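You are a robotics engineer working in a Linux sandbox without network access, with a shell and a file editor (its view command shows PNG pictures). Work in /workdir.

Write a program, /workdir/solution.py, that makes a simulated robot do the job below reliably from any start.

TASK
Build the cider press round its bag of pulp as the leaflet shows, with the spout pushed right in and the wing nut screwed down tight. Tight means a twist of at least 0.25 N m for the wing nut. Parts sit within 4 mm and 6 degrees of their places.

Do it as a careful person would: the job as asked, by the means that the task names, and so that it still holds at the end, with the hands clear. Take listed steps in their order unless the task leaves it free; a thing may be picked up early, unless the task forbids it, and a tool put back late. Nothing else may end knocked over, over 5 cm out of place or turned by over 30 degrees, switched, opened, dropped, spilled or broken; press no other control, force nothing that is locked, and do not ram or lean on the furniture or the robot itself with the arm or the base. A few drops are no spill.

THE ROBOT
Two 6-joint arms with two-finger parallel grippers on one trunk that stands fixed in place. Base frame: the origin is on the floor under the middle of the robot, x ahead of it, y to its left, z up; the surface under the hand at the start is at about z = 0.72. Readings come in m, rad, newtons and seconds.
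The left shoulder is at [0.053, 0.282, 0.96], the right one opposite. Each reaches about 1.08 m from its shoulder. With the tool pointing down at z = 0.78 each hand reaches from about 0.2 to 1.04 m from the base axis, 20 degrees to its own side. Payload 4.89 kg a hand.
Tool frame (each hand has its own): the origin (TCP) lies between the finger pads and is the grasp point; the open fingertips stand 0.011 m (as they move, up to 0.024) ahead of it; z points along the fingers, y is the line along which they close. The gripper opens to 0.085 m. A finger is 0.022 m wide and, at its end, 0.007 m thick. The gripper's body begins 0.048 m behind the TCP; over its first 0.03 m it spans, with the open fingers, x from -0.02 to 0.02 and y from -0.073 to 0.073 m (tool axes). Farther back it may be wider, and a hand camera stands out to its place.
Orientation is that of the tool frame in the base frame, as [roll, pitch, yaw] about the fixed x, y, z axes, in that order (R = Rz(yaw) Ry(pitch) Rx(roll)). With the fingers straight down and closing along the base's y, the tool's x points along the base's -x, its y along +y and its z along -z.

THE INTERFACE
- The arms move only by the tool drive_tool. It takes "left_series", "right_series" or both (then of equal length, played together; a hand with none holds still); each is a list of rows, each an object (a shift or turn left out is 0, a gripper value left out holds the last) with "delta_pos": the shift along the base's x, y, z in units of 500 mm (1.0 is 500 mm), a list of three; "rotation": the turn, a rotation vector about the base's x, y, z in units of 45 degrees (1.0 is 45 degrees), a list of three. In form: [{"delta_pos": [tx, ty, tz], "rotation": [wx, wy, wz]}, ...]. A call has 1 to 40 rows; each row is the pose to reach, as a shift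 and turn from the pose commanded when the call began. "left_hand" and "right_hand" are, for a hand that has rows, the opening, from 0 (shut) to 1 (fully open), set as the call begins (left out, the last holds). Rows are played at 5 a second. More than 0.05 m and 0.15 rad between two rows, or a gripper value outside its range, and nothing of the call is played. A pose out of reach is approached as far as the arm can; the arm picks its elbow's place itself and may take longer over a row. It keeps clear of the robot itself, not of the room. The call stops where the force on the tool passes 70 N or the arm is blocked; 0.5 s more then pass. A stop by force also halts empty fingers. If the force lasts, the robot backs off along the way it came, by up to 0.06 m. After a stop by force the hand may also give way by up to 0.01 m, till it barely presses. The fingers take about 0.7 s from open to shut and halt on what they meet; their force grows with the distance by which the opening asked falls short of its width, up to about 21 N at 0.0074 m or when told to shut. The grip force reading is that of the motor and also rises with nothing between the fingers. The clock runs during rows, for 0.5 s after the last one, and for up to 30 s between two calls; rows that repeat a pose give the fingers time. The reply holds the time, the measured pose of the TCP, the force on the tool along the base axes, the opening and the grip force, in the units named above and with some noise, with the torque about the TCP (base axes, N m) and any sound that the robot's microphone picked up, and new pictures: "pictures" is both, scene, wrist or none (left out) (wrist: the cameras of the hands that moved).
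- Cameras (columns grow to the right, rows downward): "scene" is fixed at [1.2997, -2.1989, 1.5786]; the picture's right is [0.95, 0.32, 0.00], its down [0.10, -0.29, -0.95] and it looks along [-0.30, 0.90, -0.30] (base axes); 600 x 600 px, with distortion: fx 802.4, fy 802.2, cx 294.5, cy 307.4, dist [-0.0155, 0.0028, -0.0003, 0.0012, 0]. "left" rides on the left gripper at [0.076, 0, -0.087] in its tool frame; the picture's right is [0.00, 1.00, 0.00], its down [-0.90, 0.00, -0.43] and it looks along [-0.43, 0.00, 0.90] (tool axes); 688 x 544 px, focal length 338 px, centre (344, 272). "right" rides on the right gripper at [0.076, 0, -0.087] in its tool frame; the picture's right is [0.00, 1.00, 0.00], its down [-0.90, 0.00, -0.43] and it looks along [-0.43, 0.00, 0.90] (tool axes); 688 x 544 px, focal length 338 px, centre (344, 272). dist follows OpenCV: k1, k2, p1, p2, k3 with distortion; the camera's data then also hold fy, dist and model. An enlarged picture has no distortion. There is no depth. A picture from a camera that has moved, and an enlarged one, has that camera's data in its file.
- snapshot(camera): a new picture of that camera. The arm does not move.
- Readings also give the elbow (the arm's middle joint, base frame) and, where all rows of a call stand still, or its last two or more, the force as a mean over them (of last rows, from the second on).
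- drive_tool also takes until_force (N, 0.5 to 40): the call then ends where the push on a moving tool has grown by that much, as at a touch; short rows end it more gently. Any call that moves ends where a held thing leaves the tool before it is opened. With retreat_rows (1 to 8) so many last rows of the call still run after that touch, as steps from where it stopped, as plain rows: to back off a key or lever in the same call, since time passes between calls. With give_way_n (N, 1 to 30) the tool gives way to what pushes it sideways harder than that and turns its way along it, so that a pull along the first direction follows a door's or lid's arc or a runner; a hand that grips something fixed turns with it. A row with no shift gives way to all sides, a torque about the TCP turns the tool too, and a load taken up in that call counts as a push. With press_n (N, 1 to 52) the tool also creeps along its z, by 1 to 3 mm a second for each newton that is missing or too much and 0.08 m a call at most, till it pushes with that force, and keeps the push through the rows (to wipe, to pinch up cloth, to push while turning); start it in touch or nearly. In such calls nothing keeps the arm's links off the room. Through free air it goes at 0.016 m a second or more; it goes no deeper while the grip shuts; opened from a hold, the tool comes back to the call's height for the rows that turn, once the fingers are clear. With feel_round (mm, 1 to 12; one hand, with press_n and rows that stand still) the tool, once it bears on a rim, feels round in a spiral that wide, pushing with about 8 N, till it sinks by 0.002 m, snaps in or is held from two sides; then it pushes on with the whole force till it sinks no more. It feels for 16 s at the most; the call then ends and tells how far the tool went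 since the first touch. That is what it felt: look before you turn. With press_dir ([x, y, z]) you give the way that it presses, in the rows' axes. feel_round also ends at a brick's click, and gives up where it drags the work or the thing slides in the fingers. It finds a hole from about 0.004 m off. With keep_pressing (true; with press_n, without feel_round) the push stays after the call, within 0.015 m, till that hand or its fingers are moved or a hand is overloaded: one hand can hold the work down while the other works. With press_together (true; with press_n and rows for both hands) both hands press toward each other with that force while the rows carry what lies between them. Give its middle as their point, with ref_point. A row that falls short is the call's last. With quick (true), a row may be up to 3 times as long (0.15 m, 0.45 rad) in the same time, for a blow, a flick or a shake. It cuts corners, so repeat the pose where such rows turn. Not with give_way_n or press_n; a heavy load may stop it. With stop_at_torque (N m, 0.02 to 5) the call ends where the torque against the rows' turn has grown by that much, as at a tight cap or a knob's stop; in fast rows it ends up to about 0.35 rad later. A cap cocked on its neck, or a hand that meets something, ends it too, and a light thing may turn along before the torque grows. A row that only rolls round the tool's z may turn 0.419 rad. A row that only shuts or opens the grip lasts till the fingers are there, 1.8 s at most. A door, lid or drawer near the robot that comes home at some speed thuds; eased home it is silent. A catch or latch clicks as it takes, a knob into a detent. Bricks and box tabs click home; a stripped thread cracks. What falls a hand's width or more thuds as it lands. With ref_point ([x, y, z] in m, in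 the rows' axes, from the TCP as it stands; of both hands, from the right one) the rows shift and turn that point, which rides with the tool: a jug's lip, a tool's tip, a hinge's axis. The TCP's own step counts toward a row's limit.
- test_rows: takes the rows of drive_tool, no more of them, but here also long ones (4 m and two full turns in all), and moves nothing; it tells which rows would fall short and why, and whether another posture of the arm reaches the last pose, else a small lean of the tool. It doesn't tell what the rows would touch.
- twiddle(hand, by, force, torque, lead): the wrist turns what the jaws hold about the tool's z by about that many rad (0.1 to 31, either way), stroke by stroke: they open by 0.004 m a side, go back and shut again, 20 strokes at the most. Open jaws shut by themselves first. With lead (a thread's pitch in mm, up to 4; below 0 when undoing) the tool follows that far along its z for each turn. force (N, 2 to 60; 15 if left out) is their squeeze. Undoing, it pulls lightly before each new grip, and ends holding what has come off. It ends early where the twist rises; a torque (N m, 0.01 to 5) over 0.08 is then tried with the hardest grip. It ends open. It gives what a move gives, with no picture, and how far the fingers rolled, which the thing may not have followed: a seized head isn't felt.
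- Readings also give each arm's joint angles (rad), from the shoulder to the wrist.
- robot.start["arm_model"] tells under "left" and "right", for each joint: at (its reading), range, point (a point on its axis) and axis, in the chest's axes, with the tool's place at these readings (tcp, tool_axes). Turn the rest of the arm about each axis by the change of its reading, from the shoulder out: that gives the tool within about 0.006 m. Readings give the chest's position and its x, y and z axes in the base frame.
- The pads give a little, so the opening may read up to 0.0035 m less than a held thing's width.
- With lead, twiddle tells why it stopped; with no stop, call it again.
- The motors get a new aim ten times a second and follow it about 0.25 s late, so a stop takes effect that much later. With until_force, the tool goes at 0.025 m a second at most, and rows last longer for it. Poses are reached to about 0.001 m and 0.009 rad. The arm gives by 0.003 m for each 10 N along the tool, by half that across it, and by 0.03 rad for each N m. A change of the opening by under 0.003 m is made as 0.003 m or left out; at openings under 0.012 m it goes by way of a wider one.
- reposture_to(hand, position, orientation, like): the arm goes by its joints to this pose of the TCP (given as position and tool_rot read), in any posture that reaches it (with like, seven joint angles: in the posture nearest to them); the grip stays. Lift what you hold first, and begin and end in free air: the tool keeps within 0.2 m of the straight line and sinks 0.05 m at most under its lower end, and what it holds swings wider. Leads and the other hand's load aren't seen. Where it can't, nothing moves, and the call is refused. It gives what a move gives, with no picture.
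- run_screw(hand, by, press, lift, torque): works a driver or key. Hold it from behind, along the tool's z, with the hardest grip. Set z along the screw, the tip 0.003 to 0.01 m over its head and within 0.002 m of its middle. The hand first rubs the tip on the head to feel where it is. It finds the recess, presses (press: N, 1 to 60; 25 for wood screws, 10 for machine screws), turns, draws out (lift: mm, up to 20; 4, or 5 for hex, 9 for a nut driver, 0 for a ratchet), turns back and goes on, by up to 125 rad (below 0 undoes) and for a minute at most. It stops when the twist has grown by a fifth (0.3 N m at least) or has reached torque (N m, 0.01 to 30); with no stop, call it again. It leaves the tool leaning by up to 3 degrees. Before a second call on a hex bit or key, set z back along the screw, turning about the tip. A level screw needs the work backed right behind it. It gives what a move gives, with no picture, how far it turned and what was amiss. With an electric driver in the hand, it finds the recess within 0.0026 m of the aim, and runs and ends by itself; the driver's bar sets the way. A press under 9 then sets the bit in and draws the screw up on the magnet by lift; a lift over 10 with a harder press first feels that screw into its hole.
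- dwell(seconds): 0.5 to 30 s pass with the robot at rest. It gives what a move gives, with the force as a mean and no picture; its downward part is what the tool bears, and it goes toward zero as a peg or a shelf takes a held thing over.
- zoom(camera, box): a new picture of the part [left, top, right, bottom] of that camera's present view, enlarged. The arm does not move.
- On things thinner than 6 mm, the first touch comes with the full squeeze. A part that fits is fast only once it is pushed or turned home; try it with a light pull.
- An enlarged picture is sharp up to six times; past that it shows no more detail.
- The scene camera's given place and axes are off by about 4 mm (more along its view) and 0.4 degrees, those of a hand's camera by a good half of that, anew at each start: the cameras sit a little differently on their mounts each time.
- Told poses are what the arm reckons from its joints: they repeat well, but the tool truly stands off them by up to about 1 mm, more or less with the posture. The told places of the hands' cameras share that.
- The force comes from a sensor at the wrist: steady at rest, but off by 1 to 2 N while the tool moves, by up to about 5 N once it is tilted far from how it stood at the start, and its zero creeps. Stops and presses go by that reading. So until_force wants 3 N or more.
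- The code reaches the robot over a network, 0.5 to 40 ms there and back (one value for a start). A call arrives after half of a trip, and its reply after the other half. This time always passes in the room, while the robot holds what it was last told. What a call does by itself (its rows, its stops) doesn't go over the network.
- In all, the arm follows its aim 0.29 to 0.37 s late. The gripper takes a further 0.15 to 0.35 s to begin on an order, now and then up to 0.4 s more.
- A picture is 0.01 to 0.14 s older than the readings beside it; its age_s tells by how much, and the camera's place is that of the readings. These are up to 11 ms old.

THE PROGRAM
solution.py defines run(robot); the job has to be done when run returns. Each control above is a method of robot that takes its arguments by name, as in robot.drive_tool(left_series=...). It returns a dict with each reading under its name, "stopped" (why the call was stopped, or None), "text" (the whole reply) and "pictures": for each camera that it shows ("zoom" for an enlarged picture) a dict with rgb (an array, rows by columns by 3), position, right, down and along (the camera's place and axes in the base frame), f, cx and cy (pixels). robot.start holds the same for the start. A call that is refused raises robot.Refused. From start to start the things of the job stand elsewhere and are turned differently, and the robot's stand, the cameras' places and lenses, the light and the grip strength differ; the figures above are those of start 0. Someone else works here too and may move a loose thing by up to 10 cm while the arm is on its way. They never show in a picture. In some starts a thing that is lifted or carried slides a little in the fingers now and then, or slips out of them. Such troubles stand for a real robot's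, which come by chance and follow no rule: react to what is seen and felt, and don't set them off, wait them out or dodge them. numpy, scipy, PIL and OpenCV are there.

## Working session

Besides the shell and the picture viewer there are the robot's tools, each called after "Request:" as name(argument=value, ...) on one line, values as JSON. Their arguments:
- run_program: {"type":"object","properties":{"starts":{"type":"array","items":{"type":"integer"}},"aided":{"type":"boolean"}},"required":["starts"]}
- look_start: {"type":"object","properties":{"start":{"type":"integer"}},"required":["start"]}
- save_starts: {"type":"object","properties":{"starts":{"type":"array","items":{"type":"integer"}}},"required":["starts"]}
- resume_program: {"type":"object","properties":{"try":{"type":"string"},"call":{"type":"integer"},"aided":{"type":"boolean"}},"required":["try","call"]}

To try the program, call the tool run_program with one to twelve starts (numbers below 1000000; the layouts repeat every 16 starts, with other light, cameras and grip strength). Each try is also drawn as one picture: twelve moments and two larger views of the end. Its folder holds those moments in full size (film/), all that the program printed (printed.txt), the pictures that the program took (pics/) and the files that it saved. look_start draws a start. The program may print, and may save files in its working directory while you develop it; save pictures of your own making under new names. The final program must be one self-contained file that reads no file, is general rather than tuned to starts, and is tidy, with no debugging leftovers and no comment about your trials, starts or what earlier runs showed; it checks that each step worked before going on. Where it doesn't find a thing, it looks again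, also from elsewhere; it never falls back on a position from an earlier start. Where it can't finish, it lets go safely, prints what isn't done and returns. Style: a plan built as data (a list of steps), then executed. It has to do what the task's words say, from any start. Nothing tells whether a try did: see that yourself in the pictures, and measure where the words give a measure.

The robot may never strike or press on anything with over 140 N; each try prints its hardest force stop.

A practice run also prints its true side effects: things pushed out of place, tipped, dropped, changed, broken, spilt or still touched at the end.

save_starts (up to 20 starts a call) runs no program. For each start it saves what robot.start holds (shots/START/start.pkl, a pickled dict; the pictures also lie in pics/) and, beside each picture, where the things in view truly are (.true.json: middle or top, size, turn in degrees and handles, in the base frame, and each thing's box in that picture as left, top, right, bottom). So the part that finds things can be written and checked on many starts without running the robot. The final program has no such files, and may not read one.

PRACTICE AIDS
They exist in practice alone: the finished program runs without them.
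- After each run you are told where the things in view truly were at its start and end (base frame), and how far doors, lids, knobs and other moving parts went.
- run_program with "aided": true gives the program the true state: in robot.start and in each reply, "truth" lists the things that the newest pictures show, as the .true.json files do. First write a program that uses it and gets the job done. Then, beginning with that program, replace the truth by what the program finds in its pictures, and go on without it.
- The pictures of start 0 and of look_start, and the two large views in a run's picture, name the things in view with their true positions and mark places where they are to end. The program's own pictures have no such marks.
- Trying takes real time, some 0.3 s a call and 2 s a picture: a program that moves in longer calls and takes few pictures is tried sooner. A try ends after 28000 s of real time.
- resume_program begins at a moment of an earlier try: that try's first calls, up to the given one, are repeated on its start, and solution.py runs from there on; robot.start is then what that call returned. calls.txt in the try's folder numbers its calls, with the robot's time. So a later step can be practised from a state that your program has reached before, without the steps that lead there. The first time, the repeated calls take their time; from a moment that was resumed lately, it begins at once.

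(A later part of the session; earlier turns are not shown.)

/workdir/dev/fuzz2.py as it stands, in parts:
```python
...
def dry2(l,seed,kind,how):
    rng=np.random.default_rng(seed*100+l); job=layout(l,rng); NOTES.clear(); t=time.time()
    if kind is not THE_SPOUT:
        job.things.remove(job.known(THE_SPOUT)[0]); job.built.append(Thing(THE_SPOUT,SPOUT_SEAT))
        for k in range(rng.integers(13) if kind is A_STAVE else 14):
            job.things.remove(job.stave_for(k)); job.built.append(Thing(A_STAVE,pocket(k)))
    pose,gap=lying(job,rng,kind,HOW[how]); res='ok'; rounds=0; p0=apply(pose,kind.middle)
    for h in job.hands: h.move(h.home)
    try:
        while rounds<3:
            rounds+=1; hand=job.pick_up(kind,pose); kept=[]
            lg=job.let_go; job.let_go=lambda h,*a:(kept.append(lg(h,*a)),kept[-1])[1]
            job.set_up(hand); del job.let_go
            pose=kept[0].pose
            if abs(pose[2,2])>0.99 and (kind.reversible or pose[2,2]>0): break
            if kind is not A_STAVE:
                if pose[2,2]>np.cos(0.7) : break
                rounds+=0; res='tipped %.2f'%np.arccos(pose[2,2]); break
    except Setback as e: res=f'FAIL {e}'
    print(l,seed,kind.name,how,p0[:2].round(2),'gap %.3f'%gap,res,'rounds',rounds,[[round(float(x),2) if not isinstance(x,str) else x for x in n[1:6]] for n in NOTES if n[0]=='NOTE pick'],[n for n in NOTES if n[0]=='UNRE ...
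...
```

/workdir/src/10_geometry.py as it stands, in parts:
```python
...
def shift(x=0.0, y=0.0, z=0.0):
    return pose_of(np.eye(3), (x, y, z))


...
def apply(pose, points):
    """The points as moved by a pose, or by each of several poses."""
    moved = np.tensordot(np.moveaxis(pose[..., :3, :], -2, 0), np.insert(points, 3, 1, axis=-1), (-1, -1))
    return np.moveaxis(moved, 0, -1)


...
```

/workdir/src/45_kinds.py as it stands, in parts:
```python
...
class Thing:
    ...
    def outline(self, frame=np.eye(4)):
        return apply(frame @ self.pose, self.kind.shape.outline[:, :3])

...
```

```bash
cd /workdir && cat src/70_job.py
```

```text
# ---------------------------------------------------------------------------------------------
# The steps of the leaflet
# ---------------------------------------------------------------------------------------------

SPOUT_SEAT = shift(SOCKET_MOUTH + SPOUT_LENGTH / 2 - SOCKET_DEPTH, 0, SPOUT_FLOOR) @ turn(z=np.pi)
SPOUT_RUN = SOCKET_DEPTH + 0.006
STAVE_TOPS = POCKET_FLOOR + STAVE_LENGTH
HOOP_SEAT = shift(z=STAVE_TOPS - 0.015) @ turn(z=np.pi / 2)
BASKET = [Thing(THE_SPOUT, SPOUT_SEAT)] + [Thing(A_STAVE, pocket(number)) for number in range(POCKET_COUNT)]
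# Shifts and turns of the pan that keep it near its place, the smallest first.
PAN_SLIDES = sorted((way for way in grid(span(0.04, 0.02), span(0.04, 0.02), [0], [0], [0], span(0.45, 0.15))
                     if norm(way[:2]) < 0.045), key=lambda way: norm(way * (1, 1, 1, 1, 1, 0.08)))
# How fingers can stand against the rim: their angle round it from across the socket, and their lean out and aside.
BRACES = sorted(product((0.0, 0.2, -0.2, 0.4, -0.4), (0.1, 0.35, 0.6), (0.0, 0.3, -0.3)),
                key=lambda brace: abs(np.array(brace)) @ (0.8, 0.1, 0.1))
NUT_TWIST, MOST_STROKES = 0.38, 20
NUT_START = shift(z=SPINDLE_HEIGHT - 0.0047)


class Job(Rescuer):
    def find_pan(self):
        self.survey(THE_PAN)

    def calibrate_camera(self, side):
        self.calibrate(next(hand for hand in self.hands if hand.side == side))

    def find_parts(self):
        self.count_staves()
        if len(self.known(A_STAVE)) != POCKET_COUNT:
            raise Setback(f'only {len(self.known(A_STAVE))} staves were found')
        self.survey(*LOOSE_PARTS)
        self.ground = cv2.convexHull(np.float32([thing.pose[:2, 3] for thing in self.things]))

    # The spout

    def spout_tools(self, grip):
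        return [self.pan.pose @ shift(out) @ SPOUT_SEAT @ grip for out in (SPOUT_RUN, 0.008)]

    def backstop(self, pusher, tools):
        """How the other hand's shut fingers can best stand against the pan while this one pushes."""
        hand, choices = self.other(pusher), []
        bodies = np.vstack([pusher.body(tool) for tool in (*tools, shift(z=HOVER) @ tools[0])])
        outward = shift(*self.pan.pose[:3, 0] * -0.01)
        for (angle, lean_out, lean_aside), yaw in product(BRACES, (0, np.pi)):
            tool = (self.pan.pose @ turn(z=np.pi + angle) @ shift(RIM_RADIUS + 0.0015, 0, RIM_HEIGHT - 0.013)
                    @ turn(lean_aside) @ turn(y=lean_out) @ shift(0.011) @ turn(z=yaw) @ DOWN @ shift(z=-fingertip(0)))
            rating = self.rating(hand, [outward @ tool], 0.0, 0.08)
            if rating > 0:
                rating = min(rating, (self.apart(hand.body(tool), bodies) - ARM_SPACING) / 0.03)
            choices.append(Choice(rating * (1 - abs(angle)), hand, None, tool))
            if best_of(choices).rating > 1 - abs(angle):
                break
        return best_of(choices)

    def suits_spout(self, hand, grip):
        tools = self.spout_tools(grip)
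        rating = self.rating(hand, tools, SPOUT_WIDTH + 0.012, 0.08, self.known(THE_SPOUT))
        lying = (self.pan.pose @ shift(SPOUT_RUN) @ SPOUT_SEAT)[:3, 3] + self.pan.pose[:3, 0] * 0.021
        if self.gaps(lying[None], 0.013, self.known(THE_SPOUT))[0] < 0.004:
            return -1
        return min(rating, self.backstop(hand, tools).rating) if rating > 0 else rating

    def access(self, pan):
        """Above 0 where, with the pan at that pose, the spout can be put in and the parts near by taken up."""
        trial, moved = copy(self), Thing(THE_PAN, pan)
        trial.things = [moved if thing is self.pan else thing for thing in self.things]
        rating = max(trial.suits_spout(hand, grip) for grip in THE_SPOUT.grips for hand in self.hands)
        for part in (thing for thing in self.things if thing.kind in LOOSE_PARTS):
            if rating > 0 and norm(part.pose[:2, 3] - pan[:2, 3]) < 0.3:
                trial.things, trial.built = [moved, part], [] if part.kind is THE_SPOUT else BASKET
                rating = min(rating, max(0.01, trial.choose(part, anywhere).rating))
        return rating

    def make_room(self):
        """If things are too close to the pan, slide it a little way by its socket."""
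        start = self.pan.pose
        choices = [Choice(self.access(start) + 0.4, None, None, start)]
        for way in twist(PAN_SLIDES):
            if best_of(choices).rating > 0.6:
                break
            bulk = moved_balls(start @ way, THE_PAN.columns)
            if self.gaps(bulk[:, :3] * (1, 1, 0), bulk[:, 3:], [self.pan]).min() > 0.002:
                pick = best_of(Choice(self.rating(hand, [start @ grip, start @ way @ grip], THE_PAN.opening, HOVER,
                                                  [self.pan]), hand, grip, way)
                               for hand in self.hands for grip in THE_PAN.grips if hand.load is None)
                if pick.rating > 0:
                    choices.append(pick._replace(rating=min(pick.rating + 0.4, self.access(start @ way))))
        rating, hand, grip, way = best_of(choices)
        if rating <= 0:
            raise Setback('there is no room in front of the socket')
        if hand is not None:
            log('NOTE room', rating, hand.side, six(way))  #DEV
            self.slide_pan(hand, grip, way)

    def slide_pan(self, hand, grip, way):
        self.view_pan(hand)
        self.travel(hand, self.pan.pose @ grip @ shift(z=-0.045), THE_PAN.opening)
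        if hand.touch(self.pan.pose @ grip, 6, 0.004):
            raise Setback('the fingers met something on their way to the socket')
        hand.rest(0.0)
        hand.play(hand.way(hand.aim, self.pan.pose @ way @ grip, 0.002, 0.015), until_force=30)
        log('slid', hand.force, hand.width)  #DEV
        self.pan.pose = shift(*(hand.tool @ inv(grip))[:2, 3], self.table) @ turn(z=heading(hand.tool @ inv(grip)))
        hand.rest(THE_PAN.opening)
        hand.move(shift(z=HOVER) @ hand.aim)
        self.view_pan(hand)

    def brace_pan(self, pusher, grip):
        """Bring one hand near the socket, and stand the other against the pan from the opposite side."""
        self.view_pan(self.other(pusher))
        tools = self.spout_tools(grip)
        stop, outward = self.backstop(pusher, tools), shift(*self.pan.pose[:3, 0] * -0.01)
        log('backstop', stop.rating, six(stop.pose @ inv(DOWN), self.pan.pose))  #DEV
        moves = [(pusher, shift(z=0.03) @ tools[0], None if pusher.load else THE_SPOUT.opening),
                 (stop.hand, shift(z=0.04) @ outward @ stop.pose, 0.0)]
        inner, outer = sorted(moves, key=lambda move: move[1][0, 3])
        self.travel(*inner)
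        self.travel(*outer, alone=False)
        if stop.hand.touch(outward @ stop.pose, 5, 0.004):
            raise Setback('the fingers met something beside the pan')
        stop.hand.touch(inv(outward) @ stop.pose, 4, 0.001)
        log('backstop at', six(stop.hand.tool, stop.pose), stop.hand.force)  #DEV

    def measure_socket(self, hand, doubt):
        """Bring the pan's place up to date from its socket alone; returns the picture."""
        picture = hand.look(apply(self.pan.pose, dots(0.035, RIM_HEIGHT) + (0.145, 0, 0)))
        slides = self.pan.pose @ twist(grid(span(doubt, 0.0005), span(0.003, 0.0005), *[[0]] * 4))
        pose = picture.fit(THE_PAN.marks, picture.best(THE_PAN.marks, slides, 0.0005),
                           [0.001, 0.002, 1e-5, 1e-5, 1e-5, 1e-3], (0.001, 0.0006), noise=0.0005)
        log('socket', picture.support(THE_PAN.marks, pose), six(pose, self.pan.pose))  #DEV
        mark(picture, THE_PAN.marks, pose, 'socket')  #DEV
        if picture.support(THE_PAN.marks, pose) > 0.5:
            self.pan.pose = pose
        return picture

    def start_spout(self, hand):
        """Bring the spout's end into the mouth of the socket."""
        for aside, up in NUDGES:
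            self.measure_load(hand)
            hand.move(self.spout_tools(inv(hand.load.pose))[0])
            self.measure_load(hand)
            self.measure_socket(hand, 0.002)
            start, end = (self.pan.pose @ shift(out, aside, up) @ SPOUT_SEAT @ inv(hand.load.pose)
                          for out in (SPOUT_RUN, SOCKET_DEPTH - 0.007))
            hand.move(start)
            hand.touch(end, 8, 0.001)
            log('start', six(hand.tool, end), hand.force)  #DEV
            if norm(hand.tool[:3, 3] - end[:3, 3]) < 0.004:
                return
            hand.move(start, step=0.01)
        raise Setback('the spout does not enter its socket')

    def push_spout(self, hand, force):
        """Push the spout home and let go."""
        inward = -self.pan.pose[:3, 0]
        left = (self.pan.pose @ SPOUT_SEAT - hand.tool @ hand.load.pose)[:3, 3] @ inward
        hand.touch(shift(*inward * (left + 0.03)) @ hand.aim, force, 0.001)
        log('pushed', six(hand.tool @ hand.load.pose, self.pan.pose @ SPOUT_SEAT), hand.force @ self.pan.pose[:3, :3], hand.reading['stopped'])  #DEV
        self.let_go(hand)

    def spout_in_socket(self, hand):
        """The spout's pose in the pan's frame as seen by a hand above the socket, or None if it is not there."""
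        picture = self.measure_socket(hand, 0.015)
        slides = self.pan.pose @ SPOUT_SEAT @ twist(grid(span(0.024, 0.0005), *[[0]] * 5))
        pose = picture.fit(SPOUT_END, picture.best(SPOUT_END, slides, 0.0005), [0.01, 0.002, 1e-5, 1e-5, 1e-5, 0.02],
                           (0.001, 0.0006))
        log('spout', six(pose, self.pan.pose @ SPOUT_SEAT), picture.support(SPOUT_END, pose, 0.0006))  #DEV
        mark(picture, SPOUT_END, pose, 'spout in')  #DEV
        return inv(self.pan.pose) @ pose if picture.support(SPOUT_END, pose, 0.0006) > 0.4 else None

    def spout_choices(self):
        return [Choice(self.suits_spout(hand, grip), hand, grip, None) for grip in THE_SPOUT.grips for hand in self.hands]

    def fit_spout(self):
        pose = None
        if self.missing(THE_SPOUT) and norm(self.last_seen - (self.pan.pose @ SPOUT_SEAT)[:3, 3]) < 0.06:
            _, hand, grip, _ = best_of(self.spout_choices())
            self.travel(hand, shift(z=HOVER) @ self.pan.pose @ SPOUT_SEAT @ grip, THE_SPOUT.opening)
            pose = self.spout_in_socket(hand)
        if pose is None:
            if self.missing(THE_SPOUT):
                self.find_again(THE_SPOUT)
            self.make_room()
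            needed = 0.6 * best_of(self.spout_choices()).rating
            hand = self.fetch(THE_SPOUT, lambda hand, grip: self.suits_spout(hand, grip) - needed)
            grip = inv(hand.gripped)
        self.brace_pan(hand, grip)
        if pose is None:
            self.start_spout(hand)
        for force, play in ((26, 0.0015), (34, 0.002), (40, 0.003)):
            if hand.load is None:
                self.grasp(hand, Thing(THE_SPOUT, self.pan.pose @ pose), grip)
            self.push_spout(hand, force)
            pose = self.spout_in_socket(hand)
            if pose is None:
                break
            if (inv(SPOUT_SEAT) @ pose)[0, 3] > -play:
                self.built.append(Thing(THE_SPOUT, SPOUT_SEAT))
                other, outward = self.other(hand), shift(*self.pan.pose[:3, 0] * -0.015)
                other.move(outward @ other.aim, shift(z=0.08) @ outward @ other.aim)
                return
        raise Setback('the spout is not right in its socket')

    def measure_pan_afresh(self):
        self.view_pan(self.nearest_hand(self.pan.pose[:3, 3]))

    # Parts that go in from above

    def build_in(self, kind, seat, clear, mouth, which=None):
        """Fetch a part, set it on its seat from above and see that it sits there."""
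        def placing(hand, grip):
            return self.best_turn(hand, kind, self.pan.pose @ seat, grip, kind.width + 0.012, clear)

        def suits(hand, grip):
            return placing(hand, grip).rating

        if self.missing(kind) and self.sits(self.nearest_hand(self.pan.pose[:3, 3]), kind, seat):
            return
        if kind is THE_PLATE and self.known(kind):    # Once it is held, it hides the pan from its hand's camera.
            self.view_pan(self.choose(self.known(kind)[0], suits).hand)
        hand = self.fetch(kind, suits, which)
        seat = inv(self.pan.pose) @ placing(hand, inv(hand.load.pose)).pose
        self.put_in(hand, self.pan, seat, clear, mouth)
        self.let_go(hand, max(HOVER, mouth))
        if not self.sits(hand, kind, seat):
            raise Setback(f'the {kind.name} is not in its place')

    def sits(self, hand, kind, seat):
        """Whether the hand's camera shows a part in that seat; if so, it counts as built in."""
        place = self.pan.pose @ seat
        picture = hand.look(apply(place, np.vstack([kind.shape.outline[:, :3], dots(0.02, kind.height)])))
        pose = picture.best(kind.outer, nearby(place, 0.006, 0.001), 0.001)
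        if kind.marks is not None:
            pose = picture.best(kind.marks, turned_copies(pose, 0.02, np.pi / 2), 0.001)
        pose = picture.fit(kind.shape, pose, [0.01, 0.01, 0.002, 1e-4, 1e-4, 0.1])
        log('confirm', kind.name, picture.support(kind.outer, pose, 0.0006), six(pose, place))  #DEV
        mark(picture, kind.shape, pose, 'set ' + kind.name)  #DEV
        error = difference(pose, place)
        if (picture.support(kind.outer, pose, 0.0006) < 0.45 or norm(error[:3]) > 0.004
                or kind is THE_HOOP and abs(error[5]) > 0.09):
            return False
        self.built.append(Thing(kind, inv(self.pan.pose) @ pose if kind is THE_NUT else seat))
        return True

    def stave_for(self, number):
        """The stave for this pocket, such that all that are left can be reached with their pockets."""
        staves = self.known(A_STAVE)
        bases = [hand.base[:2] for hand in self.hands]
        to_staves = cdist(bases, [stave.pose[:2, 3] for stave in staves])
        to_pockets = cdist(bases, [(self.pan.pose @ pocket(k))[:2, 3] for k in range(number, POCKET_COUNT)])
        reach = np.maximum(to_pockets[:, :, None], to_staves[:, None, :] - 0.03).min(0)
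        return staves[linear_sum_assignment(np.exp(30 * reach[:len(staves)]))[1][0]]

    def set_stave(self, number):
        self.build_in(A_STAVE, pocket(number), STAVE_LENGTH + 0.015, RIM_HEIGHT - POCKET_FLOOR,
                      lambda: self.stave_for(number))

    def set_hoop(self):
        self.build_in(THE_HOOP, HOOP_SEAT, 0.04, 0.018)

    def stack_height(self):
        return BAG_HEIGHT + sum(thing.kind.height for thing in self.built
                                if thing.kind in (THE_PLATE, THE_BLOCK, THE_WASHER))

    def slip_on_spindle(self, kind):
        height = self.stack_height()
        self.build_in(kind, shift(z=height), SPINDLE_HEIGHT - height + 0.015, SPINDLE_HEIGHT - height)

    # The wing nut

    def wound_back(self, hand, pose, grip, turns):
        """Of the nut's turns about its axis, the one from which the wrist has a good stroke."""
        options = [pose @ turn(z=angle) for angle in turns]
        reached = [option for option in options if hand.ease(option @ grip, shift(z=0.04) @ option @ grip) > 0]
        return min(reached, key=lambda option: abs(hand.roll(option @ grip) - np.pi / 2), default=None)

    def suits_nut(self, hand, grip):
        start = self.wound_back(hand, self.pan.pose @ NUT_START, grip, ANY_TURN)
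        if start is None or grip[2, 2] > -0.999:
            return -1
        return self.rating(hand, [start @ grip, start @ turn(z=-np.pi) @ grip], THE_NUT.opening, 0.04)

    def stroke(self, hand):
        """Turn the nut clockwise by a half turn, bearing lightly on it; returns whether it has come tight."""
        start, grip = hand.aim @ hand.load.pose, inv(hand.load.pose)
        near = start[2, 3] - self.table < self.stack_height() + 0.003
        angles = np.arange(0, hand.roll(hand.aim) + np.pi / 2, 0.06 if near else 0.13)
        stopped = hand.play([start @ turn(z=-angle) @ grip for angle in angles], press_n=5, stop_at_torque=0.22)
        log('stroke', six(hand.tool @ hand.load.pose, self.pan.pose), hand.force, hand.moment, hand.width, stopped)  #DEV
        while stopped and hand.roll(hand.aim) > -2.6:
            hand.play([hand.aim @ hand.load.pose @ turn(z=-0.03) @ grip] * 3)
            log('fine', six(hand.tool @ hand.load.pose, self.pan.pose), hand.force, hand.moment, hand.width)  #DEV
            if hand.moment[2] > NUT_TWIST:
                return True
        return False

    def on_spindle(self, hand):
        x, y, z = (inv(self.pan.pose) @ hand.tool @ hand.load.pose)[:3, 3]
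        return np.hypot(x, y) < 0.01 and z < NUT_START[2, 3] + 0.002

    def leave_nut(self, hand):
        """Let go of the nut on the spindle; returns its pose in the pan's frame."""
        pose = inv(self.pan.pose) @ self.let_go(hand, 0.04).pose
        return shift(z=pose[2, 3]) @ turn(z=heading(pose))

    def start_nut(self):
        if self.built[-1].kind is THE_NUT or (self.missing(THE_NUT) and self.sits(
                self.nearest_hand(self.pan.pose[:3, 3]), THE_NUT, NUT_START)):
            return
        hand = self.fetch(THE_NUT, self.suits_nut)
        top = self.wound_back(hand, self.pan.pose @ NUT_START, inv(hand.load.pose), ANY_TURN)
        self.put_in(hand, self.pan, inv(self.pan.pose) @ top, 0.025, 0.005, 0.003)
        self.stroke(hand)
        if not self.sits(hand, THE_NUT, self.leave_nut(hand)):
            raise Setback('the wing nut is not on the spindle')

    def tighten_nut(self):
        nut, grip = self.built[-1], THE_NUT.grips[0]
        hand = min(self.hands, key=lambda hand: norm(hand.aim[:2, 3] - self.pan.pose[:2, 3]))
        for _ in range(MOST_STROKES):
            pose = self.wound_back(hand, self.pan.pose @ nut.pose, grip, THE_NUT.turns)
            self.travel(hand, shift(z=0.04) @ pose @ grip, THE_NUT.width + 0.014)
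            picture = hand.look(apply(pose, dots(0.045, NUT_HEIGHT)))
            seen = picture.fit(NUT, picture.best(WINGS, turned_copies(pose, 0.03, np.pi / 2), 0.001),
                               [0.002, 0.002, 0.002, 1e-4, 1e-4, 0.1])
            log('nut', picture.support(NUT, seen), six(seen, pose), six(seen, self.pan.pose))  #DEV
            mark(picture, NUT, seen, 'nut')  #DEV
            if picture.support(NUT, seen) < 0.4:
                raise Setback('the wing nut is not where it was left')
            self.grasp(hand, Thing(THE_NUT, self.wound_back(hand, seen, grip, THE_NUT.turns)), grip)
            tight = self.stroke(hand)
            nut.pose = self.leave_nut(hand)
            if tight:
                if nut.pose[2, 3] > self.stack_height() + 0.004:
                    raise Setback('the wing nut binds above the washer')
                return
        raise Setback('the wing nut does not come tight')

    def recover(self):
        """After a setback, lift the hands off whatever they touch, and look at the pan again."""
        for hand in self.hands:
            if hand.load is not None and not hand.holds():
                hand.load, self.last_seen = None, hand.tool[:3, 3]
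            elif hand.load is not None and hand.load.kind is THE_NUT and self.on_spindle(hand):
                self.built = [thing for thing in self.built if thing.kind is not THE_NUT]
                self.built.append(Thing(THE_NUT, self.leave_nut(hand)))
            hand.move(hand.raised(hand.aim, min(hand.aim[2, 3] + 0.04, self.table + 0.4)), step=0.02)
            if hand.load is not None and hand.load.kind.shape.solid:
                self.set_up(hand)
        if self.known(THE_PAN):
            self.measure_pan_afresh()

    def withdraw(self):
        """Set down what the hands still hold, and take them clear."""
        for hand in self.hands:
            if hand.load is not None and hand.holds():
                self.put_on_table(hand, self.free_pose(hand))
        self.park()


Step = namedtuple('Step', 'aim action arguments', defaults=[()])

PLAN = [
    Step('find the leaflet', Job.find_leaflet),
    Step('find the pan', Job.find_pan),
    *(Step(f'calibrate the {side} camera', Job.calibrate_camera, (side,)) for side in ('right', 'left')),
    Step('find the parts', Job.find_parts),
    Step('push the spout into its socket', Job.fit_spout),
    Step('see where the pan now stands', Job.measure_pan_afresh),
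    *(Step(f'stand stave {number + 1} in its pocket', Job.set_stave, (number,)) for number in range(POCKET_COUNT)),
    Step('put the hoop over the staves', Job.set_hoop),
    *(Step(f'slip the {kind.name} on the spindle', Job.slip_on_spindle, (kind,))
      for kind in (THE_PLATE, THE_BLOCK, THE_WASHER)),
    Step('start the wing nut on the spindle', Job.start_nut),
    Step('screw the wing nut down tight', Job.tighten_nut),
    Step('take the hands clear', Job.park),
]
ATTEMPTS = 5


def succeeds(job, step):
    for attempt in range(ATTEMPTS):
        try:
            if attempt:
                job.recover()
            step.action(job, *step.arguments)
            return True
        except Exception as setback:    # Whatever it was, the hands must not be left as they are.
            print(f'Setback while trying to {step.aim}: {setback}.')
            log('SETBACK', setback, '' if isinstance(setback, Setback) else 'CRASH ' + traceback.format_exc())  #DEV
    return False


def run(robot):
    job = Job(robot)
    for index, step in enumerate(PLAN):
        if not succeeds(job, step):
            succeeds(job, Step('let go safely', Job.withdraw))
            print('Not done:', '; '.join(step.aim for step in PLAN[index:]) + '.')
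            return
    print('The press is built, and its wing nut is tight.')
```

```bash
cd /workdir && python - <<'E'
s=open('dev/fuzz2.py').read()
s=s.replace("            pose=kept[0].pose\n","            pose=kept[0].pose; low=apply(pose,kind.solid.outline[:,:3])[:,2].min()\n            if low<job.table: pose=shift(z=job.table-low)@pose\n")
open('dev/fuzz2.py','w').write(s)
E
cat dev/fz.sh; cat dev/offjob.py | head -20
(OMP_NUM_THREADS=1 timeout 550 python dev/fuzz2.py "range(0,8)" "range(4)" A_STAVE flat > /tmp/fa.txt 2>&1 &
OMP_NUM_THREADS=1 timeout 550 python dev/fuzz2.py "range(8,16)" "range(4)" A_STAVE flat > /tmp/fb.txt 2>&1; wait); cat /tmp/fa.txt /tmp/fb.txt | cut -c1-220 | awk '{print}' | grep -c " ok "; cat /tmp/fa.txt /tmp/fb.txt | grep -v " ok " | cut -c1-220
```

```text
#!/bin/bash
# usage: fz.sh SEEDS [KIND]
export OMP_NUM_THREADS=1
(python /workdir/dev/fuzz.py "range(0,16,2)" "$1" $2 > /tmp/f0.txt 2>&1 &  python /workdir/dev/fuzz.py "range(1,16,2)" "$1" $2 > /tmp/f1.txt 2>&1; wait); cat /tmp/f0.txt /tmp/f1.txt | grep -v "ok gap 0.0[6-9].*\[\] \|ok gap 0.1.*\[\] " | cut -c1-200;  cat /tmp/f0.txt /tmp/f1.txt | wc -l
import pickle,glob,time,os,json,sys,types
import numpy as np
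CALLS=[0]; CANDS=[]
_src=sorted(glob.glob('/workdir/src/*.py'))
exec(''.join(open(f).read() for f in _src))
exec(open('/workdir/dev/r2.py').read().split('def begin')[0])
np.set_printoptions(suppress=True,precision=3,linewidth=200)
def six(p, o=np.eye(4)): return np.round(difference(inv(o) @ p, np.eye(4)) * 1000, 1)
def log(*a): print(*[np.round(x, 3).tolist() if isinstance(x, (np.ndarray, float, np.floating)) else x for x in a])
def job_at(run,index):
    r=types.SimpleNamespace(start=pickle.load(open('/workdir/dev/starts/%s.pkl'%run.split('start')[1],'rb')))
    return load_state(r,run,index)
def P(p,r): return pose_of(Rotation.from_euler('xyz',r).as_matrix(),p)
57
4 2 stave flat [ 0.61 -0.48] gap 0.009 FAIL no hand can get at the fallen stave rounds 1 [] [] 0s
6 1 stave flat [ 0.44 -0.39] gap 0.010 FAIL no hand can get at the fallen stave rounds 1 [] [] 27s
10 2 stave flat [ 0.47 -0.4 ] gap 0.006 FAIL no hand can get at the fallen stave rounds 1 [] [] 0s
11 1 stave flat [0.4  0.28] gap 0.026 FAIL no hand can get at the fallen stave rounds 1 [] [] 32s
11 2 stave flat [0.47 0.14] gap 0.011 FAIL no hand can get at the fallen stave rounds 1 [] [] 0s
14 1 stave flat [ 0.43 -0.26] gap 0.027 FAIL no hand can get at the fallen stave rounds 1 [] [] 5s
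15 2 stave flat [ 0.55 -0.08] gap 0.012 FAIL no hand can get at the fallen stave rounds 1 [] [] 24s
```

```bash
cd /workdir && export OMP_NUM_THREADS=1; (timeout 560 sh -c 'python dev/fuzz2.py "range(0,16,2)" "[0]" THE_SPOUT over; python dev/fuzz2.py "range(0,16,2)" "[0]" THE_SPOUT side; python dev/fuzz2.py "range(0,16,2)" "[0]" THE_BLOCK side;python dev/fuzz2.py "range(0,16,2)" "[0]" THE_HOOP over' > /tmp/fa.txt 2>&1 &
timeout 560 sh -c 'python dev/fuzz2.py "range(1,16,2)" "[0]" THE_NUT over; python dev/fuzz2.py "range(1,16,2)" "[0]" THE_NUT side; python dev/fuzz2.py "range(1,16,2)" "[0]" THE_PLATE over;python dev/fuzz2.py "range(1,16,2)" "[0]" THE_WASHER side' > /tmp/fb.txt 2>&1; wait); cat /tmp/fa.txt /tmp/fb.txt | cut -c1-170
```

```text
0 0 spout over [ 0.52 -0.22] gap 0.004 FAIL no hand can get at the fallen spout rounds 1 [] [] 0s
2 0 spout over [0.34 0.04] gap 0.021 tipped 1.00 rounds 1 [['right', 0.02, 1.0, 1.05, 2.09]] [] 1s
4 0 spout over [ 0.65 -0.31] gap 0.043 tipped 1.00 rounds 1 [['right', 0.02, 1.0, 1.05, 2.09]] [] 1s
6 0 spout over [0.63 0.04] gap 0.059 tipped 1.20 rounds 1 [['left', 0.07, 1.2, 1.05, 2.09]] [] 1s
8 0 spout over [0.71 0.02] gap 0.051 tipped 1.40 rounds 1 [['left', 0.07, 1.4, 0.79, 2.36]] [] 1s
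10 0 spout over [ 0.56 -0.03] gap 0.008 tipped 1.00 rounds 1 [['right', 0.02, 1.0, 1.05, 2.09]] [] 1s
12 0 spout over [0.72 0.21] gap 0.034 tipped 1.40 rounds 1 [['left', 0.02, 1.4, 0.79, 2.36]] [] 1s
14 0 spout over [0.57 0.05] gap 0.020 FAIL no hand can get at the fallen spout rounds 1 [] [] 0s
0 0 spout side [ 0.52 -0.22] gap 0.016 FAIL no hand can get at the fallen spout rounds 1 [] [] 1s
2 0 spout side [0.34 0.04] gap 0.025 ok rounds 1 [['left', 0.07, 0.0, 0.52, 1.05]] [] 1s
4 0 spout side [ 0.65 -0.31] gap 0.048 ok rounds 1 [['right', 0.07, 0.4, 0.26, 1.31]] [] 1s
6 0 spout side [0.63 0.04] gap 0.064 ok rounds 1 [['left', 0.07, 0.0, 0.52, 1.05]] [] 1s
8 0 spout side [0.71 0.02] gap 0.055 ok rounds 1 [['left', 0.07, 0.0, 0.52, 1.05]] [] 1s
10 0 spout side [ 0.56 -0.03] gap 0.018 ok rounds 1 [['right', 0.01, 0.6, 0.52, 1.57]] [] 1s
12 0 spout side [0.72 0.21] gap 0.035 ok rounds 1 [['left', 0.07, 0.2, 0.52, 1.05]] [] 1s
14 0 spout side [0.57 0.05] gap 0.023 ok rounds 1 [['left', 0.01, 0.6, 0.26, 1.57]] [] 1s
0 0 block side [ 0.67 -0.19] gap 0.032 ok rounds 1 [['right', 0.05, 0.0, 0.52, 1.05]] [] 1s
2 0 block side [0.31 0.04] gap 0.040 ok rounds 1 [['left', 0.05, 0.0, 0.52, 1.05]] [] 1s
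4 0 block side [ 0.54 -0.3 ] gap 0.009 ok rounds 1 [['right', 0.05, 0.0, 0.52, 1.05]] [] 1s
6 0 block side [ 0.68 -0.28] gap 0.038 ok rounds 1 [['right', 0.05, 0.0, 0.52, 1.05]] [] 1s
8 0 block side [ 0.74 -0.16] gap 0.044 ok rounds 1 [['left', 0.05, 0.0, 0.52, 1.05]] [] 1s
10 0 block side [ 0.66 -0.28] gap 0.033 ok rounds 1 [['right', 0.05, 0.0, 0.52, 1.05]] [] 1s
12 0 block side [ 0.79 -0.22] gap 0.013 ok rounds 1 [['right', 0.05, 0.0, 0.79, 0.79]] [] 2s
14 0 block side [ 0.68 -0.21] gap 0.113 ok rounds 1 [['right', 0.05, 0.0, 0.52, 1.05]] [] 1s
0 0 hoop over [ 0.7  -0.45] gap 0.070 FAIL no hand can get at the fallen hoop rounds 1 [] [] 0s
2 0 hoop over [ 0.76 -0.3 ] gap 0.049 FAIL no hand can get at the fallen hoop rounds 1 [] [] 0s
4 0 hoop over [ 0.75 -0.41] gap 0.051 FAIL no hand can get at the fallen hoop rounds 1 [] [] 0s
6 0 hoop over [ 0.64 -0.58] gap 0.013 FAIL no hand can get at the fallen hoop rounds 1 [] [] 0s
8 0 hoop over [ 0.63 -0.52] gap 0.002 FAIL no hand can get at the fallen hoop rounds 1 [] [] 0s
10 0 hoop over [ 0.74 -0.45] gap 0.052 FAIL no hand can get at the fallen hoop rounds 1 [] [] 0s
12 0 hoop over [ 0.8  -0.32] gap 0.014 FAIL no hand can get at the fallen hoop rounds 1 [] [] 0s
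14 0 hoop over [ 0.66 -0.18] gap 0.015 FAIL no hand can get at the fallen hoop rounds 1 [] [] 0s
1 0 wing nut over [0.68 0.1 ] gap 0.042 tipped 1.00 rounds 1 [['right', 0.04, 1.0, 1.05, 2.09]] [] 1s
3 0 wing nut over [ 0.67 -0.04] gap 0.011 tipped 1.00 rounds 1 [['left', 0.04, 1.0, 1.05, 2.09]] [] 1s
5 0 wing nut over [ 0.63 -0.04] gap 0.061 tipped 1.00 rounds 1 [['right', 0.04, 1.0, 1.05, 2.09]] [] 1s
7 0 wing nut over [0.77 0.07] gap 0.054 tipped 1.00 rounds 1 [['right', 0.04, 1.0, 1.05, 2.09]] [] 1s
9 0 wing nut over [0.65 0.01] gap 0.092 tipped 1.00 rounds 1 [['right', 0.04, 1.0, 1.05, 2.09]] [] 2s
11 0 wing nut over [0.52 0.11] gap 0.008 tipped 1.00 rounds 1 [['left', 0.04, 1.0, 1.05, 2.09]] [] 2s
13 0 wing nut over [ 0.71 -0.05] gap 0.008 tipped 1.00 rounds 1 [['right', 0.04, 1.0, 1.05, 2.09]] [] 1s
15 0 wing nut over [0.76 0.01] gap 0.028 tipped 1.00 rounds 1 [['left', 0.04, 1.0, 1.05, 2.09]] [] 2s
1 0 wing nut side [0.68 0.1 ] gap 0.046 ok rounds 1 [['left', 0.04, 0.0, 0.52, 1.05]] [] 1s
3 0 wing nut side [ 0.67 -0.04] gap 0.012 ok rounds 1 [['left', 0.04, 0.0, 0.79, 0.79]] [] 2s
5 0 wing nut side [ 0.63 -0.04] gap 0.061 ok rounds 1 [['left', 0.04, 0.0, 0.52, 1.05]] [] 2s
7 0 wing nut side [0.77 0.07] gap 0.055 ok rounds 1 [['left', 0.04, 0.0, 0.52, 1.05]] [] 1s
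9 0 wing nut side [0.65 0.01] gap 0.092 ok rounds 1 [['left', 0.04, 0.4, 0.26, 1.31]] [] 2s
11 0 wing nut side [0.52 0.11] gap 0.002 ok rounds 1 [['right', 0.02, 0.6, 0.79, 1.57]] [] 2s
13 0 wing nut side [ 0.71 -0.05] gap 0.006 tipped 1.00 rounds 1 [['left', 0.04, 1.0, 0.26, 1.83]] [] 4s
15 0 wing nut side [0.76 0.01] gap 0.025 ok rounds 1 [['right', 0.04, 0.0, 0.52, 1.05]] [] 1s
1 0 plate over [0.59 0.28] gap 0.013 tipped 1.60 rounds 1 [['left', 0.05, 1.6, 0.52, 2.62]] [] 1s
3 0 plate over [0.63 0.09] gap 0.069 tipped 1.60 rounds 1 [['left', 0.05, 1.6, 0.52, 2.62]] [] 1s
5 0 plate over [0.64 0.11] gap 0.024 tipped 1.60 rounds 1 [['left', 0.05, 1.6, 0.52, 2.62]] [] 1s
7 0 plate over [0.7  0.07] gap 0.026 tipped 1.60 rounds 1 [['left', 0.05, 1.6, 0.52, 2.62]] [] 2s
9 0 plate over [0.61 0.09] gap 0.009 tipped 1.60 rounds 1 [['right', 0.05, 1.6, 0.52, 2.62]] [] 2s
11 0 plate over [0.67 0.51] gap 0.107 tipped 1.60 rounds 1 [['left', 0.05, 1.6, 0.52, 2.62]] [] 2s
13 0 plate over [0.76 0.08] gap 0.081 tipped 1.60 rounds 1 [['left', 0.05, 1.6, 0.52, 2.62]] [] 1s
15 0 plate over [0.77 0.22] gap 0.090 tipped 1.60 rounds 1 [['left', 0.05, 1.6, 0.52, 2.62]] [] 1s
1 0 washer side [ 0.63 -0.31] gap 0.046 ok rounds 1 [['right', 0.04, 0.0, 0.52, 1.05]] [] 1s
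3 0 washer side [ 0.61 -0.25] gap 0.008 ok rounds 1 [['right', 0.04, 0.0, 0.52, 1.05]] [] 1s
5 0 washer side [ 0.39 -0.32] gap 0.041 ok rounds 1 [['right', 0.04, 0.0, 0.91, 0.79]] [] 2s
7 0 washer side [ 0.81 -0.49] gap 0.073 ok rounds 1 [['right', 0.04, 0.0, 0.52, 1.05]] [] 1s
9 0 washer side [ 0.64 -0.08] gap 0.038 ok rounds 1 [['left', 0.04, 0.0, 0.52, 1.05]] [] 1s
11 0 washer side [0.73 0.02] gap 0.159 ok rounds 1 [['left', 0.04, 0.0, 0.52, 1.05]] [] 1s
13 0 washer side [ 0.71 -0.35] gap 0.039 ok rounds 1 [['right', 0.04, 0.0, 0.52, 1.05]] [] 1s
15 0 washer side [ 0.58 -0.3 ] gap 0.037 ok rounds 1 [['left', 0.04, 0.0, 0.58, 1.05]] [] 1s
```

```bash
cd /workdir && cat dev/d1.py dev/d1a.py dev/r2.py dev/devtop.py | cut -c1-220; ls dev; ls -d runs/* 2>/dev/null | tail -5
```

```text
def run(robot):
    job, first = begin(robot)
    rng = np.random.default_rng(SEED)
    for n, (kind, where) in enumerate(DROPS):
        try:
            hand = job.fetch(kind, anywhere, (lambda: job.known(A_STAVE)[int(rng.integers(len(job.known(A_STAVE))))]) if kind is A_STAVE else None)
            origin = hand.aim[:3, 3].copy()
            goal = (job.pan.pose @ pocket(int(rng.integers(14))))[:3, 3] if kind is A_STAVE else job.pan.pose[:3, 3]
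            p = origin + where * (goal - origin)
            T = hand.raised(pose_of(hand.aim[:3, :3], (p[0], p[1], 0)), job.table + 0.281 + max(0.03, hand.load.pose[2, 3]))
            job.travel(hand, T)
            at = (hand.tool @ hand.load.pose)[:3, 3]; hand.load = None
            d = (goal - origin)[:2] / norm((goal - origin)[:2]) * 0.03
            hand.play(hand.way(hand.aim, hand.raised(shift(*d) @ hand.aim, 0), 0.01), 0.085)
            hand.aim = hand.tool
            hand = job.nearest_hand(at); pics = []
            for a in (-2.3, -0.8, 0.8, 2.3):
                v = job.viewpoint(hand, (at[0], at[1], job.table + 0.05), 0.3, a, 0.3 * np.cos(a), 0.3 * np.sin(a))
                if v is None or job.route(hand, v, 0.085) is None: continue
                job.travel(hand, v, FULL_OPENING)
                r = hand.robot.snapshot(camera=hand.side); pics.append(r['pictures'][hand.side])
            pickle.dump(dict(kind=kind.name, at=at, pics=pics, tint=hand.tint, corr=hand.correction, table=job.table, truth=r.get('truth'),
                             things=[(t.kind.name, t.pose) for t in job.things], built=[(t.kind.name, t.pose) for t in job.built]), open(f'drop{n}.pkl', 'wb'))
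            log('dropped', kind.name, at, len(pics))
        except Exception as e:
            import traceback; log('CRASH', traceback.format_exc())
            for h in job.hands: h.load = None
SEED = 1
DROPS = [(THE_WASHER, 0.4), (THE_NUT, 0.3), (THE_BLOCK, 0.7), (A_STAVE, 1.0), (A_STAVE, 0.0), (A_STAVE, 0.75), (THE_PLATE, 0.5), (A_STAVE, 0.45), (THE_HOOP, 0.5)]
RESUME = None
def save_state(job, index):
    def th(t): return None if t is None else (t.kind.name, t.pose)
    d = dict(index=index, call=CALLS[0], table=job.table, ground=job.ground, things=[th(t) for t in job.things], built=[th(t) for t in job.built],
             hands=[{k: (th(v) if k == 'load' else v) for k, v in h.__dict__.items() if k not in ('robot', 'reading')} for h in job.hands],
             rest={k: v for k, v in job.__dict__.items() if k not in ('robot', 'hands', 'things', 'built', 'table', 'ground', 'fallen')})
    pickle.dump(d, open('states.pkl', 'ab'))
    print(index, CALLS[0], PLAN[index].aim if index < len(PLAN) else 'end', file=open('steps.txt', 'a'))
def load_state(robot, run, index):
    f = open(f'/workdir/runs/{run}/states.pkl', 'rb')
    while True:
        d = pickle.load(f)
        if d['index'] == index: break
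    s = int(run.split('start')[1]); now = robot.start
    robot.__dict__['start'] = pickle.load(open(f'/workdir/dev/starts/{s}.pkl', 'rb'))
    job = Job(robot); kinds = {k.name: k for k in globals().values() if isinstance(k, Kind)}
    def th(t): return None if t is None else Thing(kinds[t[0]], t[1])
    job.table, job.ground, job.things, job.built = d['table'], d['ground'], [th(t) for t in d['things']], [th(t) for t in d['built']]
    job.__dict__.update(d['rest']); job.old = 'last_seen' not in d['rest']
    for h, v in zip(job.hands, d['hands']):
        h.__dict__.update(v); h.load = th(v['load']); h.reading = now
    CALLS[0] = d['call']
    return job
def begin(robot):
    robot = Counted(robot)
    if RESUME:
        job = load_state(robot, *RESUME)
        return job, RESUME[1] + (job.old and RESUME[1] > 5)
    os.makedirs('/workdir/dev/starts', exist_ok=True)
    pickle.dump(dict(robot.start), open('/workdir/dev/starts/%s.pkl' % os.getcwd().split('start')[-1], 'wb'))
    return Job(robot), 0
def run(robot):
    import traceback
    job, first = begin(robot)
    try:
        for index, step in list(enumerate(PLAN))[first:]:
            save_state(job, index); log('==', step.aim)
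            if not succeeds(job, step):
                log('FAILED', step.aim); print('FAILED', step.aim)
                succeeds(job, Step('let go safely', Job.withdraw))
                return
        log('ALL DONE'); print('ALL DONE')
    except Exception:
        log('CRASH', traceback.format_exc()); print('CRASH')
import pickle, os, time, traceback
CANDS = []
LOG = open('log.txt', 'a')
CALLS = [0]
def log(*a):
    print(f'[{CALLS[0]}]', *[np.round(x, 4).tolist() if isinstance(x, (np.ndarray, float, np.floating)) else x for x in a], file=LOG, flush=True)
def six(p, o=np.eye(4)):
    return np.round(difference(inv(o) @ p, np.eye(4)) * 1000, 1)
def trace(hand, options):
    r = hand.reading
    extra = [l for l in r['text'].split('\n') if not l.startswith(('left_', 'right_', 'chest', 'time_s', 'left joints', 'right joints', 'stopped in'))]
    print(f'[{CALLS[0]}]', 't', r['time_s'], hand.side, r[hand.side + '_position'], r[hand.side + '_tool_rot'], 'w', hand.width, 'F', hand.force.tolist(), 'M', hand.moment.tolist(), options, r['stopped'], extra, file=ope
def mark(picture, shape, pose, tag):
    im = np.clip(picture.image, 0, 255).astype(np.uint8)
    for u in picture.project(apply(pose, shape.outline[:, :3])):
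        if abs(u).max() < 2000: cv2.circle(im, (int(u[0] * 16), int(u[1] * 16)), 14, (255, 0, 255), -1, cv2.LINE_AA, 4)
    pickle.dump(dict(call=picture.call, tag=tag, camera=picture.camera, tint=picture.tint, pose=pose), open('marks.pkl', 'ab'))
    cv2.imwrite(f'm{CALLS[0]:03d}_{tag.replace(" ", "_")}.jpg', im[:, :, ::-1])
def dump(job, kind, place, views, pose):
    if views is None: return
    log('cands', ' '.join('%.2f/%.2f' % c[:2] for c in CANDS)); CANDS.clear()
    pickle.dump(dict(kind=kind.name, at=place, pose=pose, views=[(p.call, p.camera, p.tint) for p in views.pictures], table=job.table,
        things=[(t.kind.name, t.pose) for t in job.things], built=[(t.kind.name, t.pose) for t in job.built]), open(f'views{CALLS[0]}.pkl', 'wb'))
    if place is None:
        ims = []
        for p in views.pictures:
            im = np.clip(p.image, 0, 255).astype(np.uint8)
            for u in p.project(apply(pose, kind.solid.outline[p.facing(kind.solid, pose), :3])):
                if abs(u).max() < 2000: cv2.circle(im, (int(u[0] * 16), int(u[1] * 16)), 30, (255, 0, 255), -1, cv2.LINE_AA, 4)
            ims.append(cv2.resize(im, (344, 272), interpolation=cv2.INTER_AREA))
        cv2.imwrite(f'm{CALLS[0]:03d}_fallen.jpg', np.vstack([np.hstack((ims + ims)[k:k + 2]) for k in (0, 2)])[:, :, ::-1])
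class Counted:
    def __init__(s, robot): s.__dict__['r'] = robot; s.__dict__['start'] = robot.start; s.__dict__['Refused'] = robot.Refused
    def __getattr__(s, n):
        f = getattr(s.r, n)
        def g(**k):
            CALLS[0] += 1
            r = f(**k)
            if r.get('truth'): s.__dict__['truth'] = r['truth']
            return r
        return g


a1.py
a2.py
a3.py
a4.py
bak
base0.py
build.py
d1.py
d1a.py
d2.py
d3.py
devtop.py
e1.py
e2.py
e3.py
e4.py
e5.py
ed.py
f1.py
f2.py
f3.py
fuzz.py
fuzz2.py
fz.sh
g1.py
g2.py
g3.py
gl.py
h1.py
h2.py
h3.py
k1.py
l1.py
l2.py
lay.py
leaf.pkl
lw.py
meas.py
mont.py
o1.py
o2.py
o3.py
off.py
offjob.py
p1.py
p2.py
p3.py
p4.py
pan0.pkl
pos.pkl
prof.pkl
q1.py
r1.py
r2.py
resume.py
show.py
st.py
starts
sum.py
t1.py
t2.py
t3.py
t4.py
t5.py
v1.pkl
v1.py
v1_0.pkl
v1_1.pkl
v1b.py
v2.py
x1.py
x2.py
x3.py
runs/022_start28
runs/022_start29
runs/022_start30
runs/022_start31
runs/024_start28
```

```bash
cd /workdir && cat dev/build.py dev/sum.py && python dev/build.py dev dev/r2.py && python -c "import ast;ast.parse(open('solution.py').read())" && grep -n "^RESUME" solution.py
```

```text
import sys,glob,re
parts=[open(f).read() for f in sorted(glob.glob('/workdir/src/*.py'))]
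mode=sys.argv[1] if len(sys.argv)>1 else 'dev'
if mode=='final':
    text=''.join(l for l in ''.join(parts).splitlines(True) if not l.rstrip().endswith('#DEV'))
else:
    text=parts[0]+open('/workdir/dev/devtop.py').read()+''.join(parts[1:])
    for f in sys.argv[2:]: text+='\n\n'+open(f).read()
open('/workdir/solution.py','w').write(text)
compile(text,'solution.py','exec'); print(len(text.splitlines()),'lines')
import sys,glob,re
for a in sys.argv[1:]:
  for R in sorted(glob.glob(f'/workdir/runs/{a}*')):
    step=''; print('##',R.split('/')[-1])
    L=open(R+'/log.txt').read().split('\n')
    for i,l in enumerate(L):
        if '] ==' in l: step=l.split('== ')[1]
        if re.search('SETBACK|FAILED|ALL DONE|CRASH|NOTE',l): print('  ',l[:170],'|',step)
        if 'CRASH' in l: print('\n'.join(x[:150] for x in L[-7:]))
2196 lines
2153:RESUME = None
```

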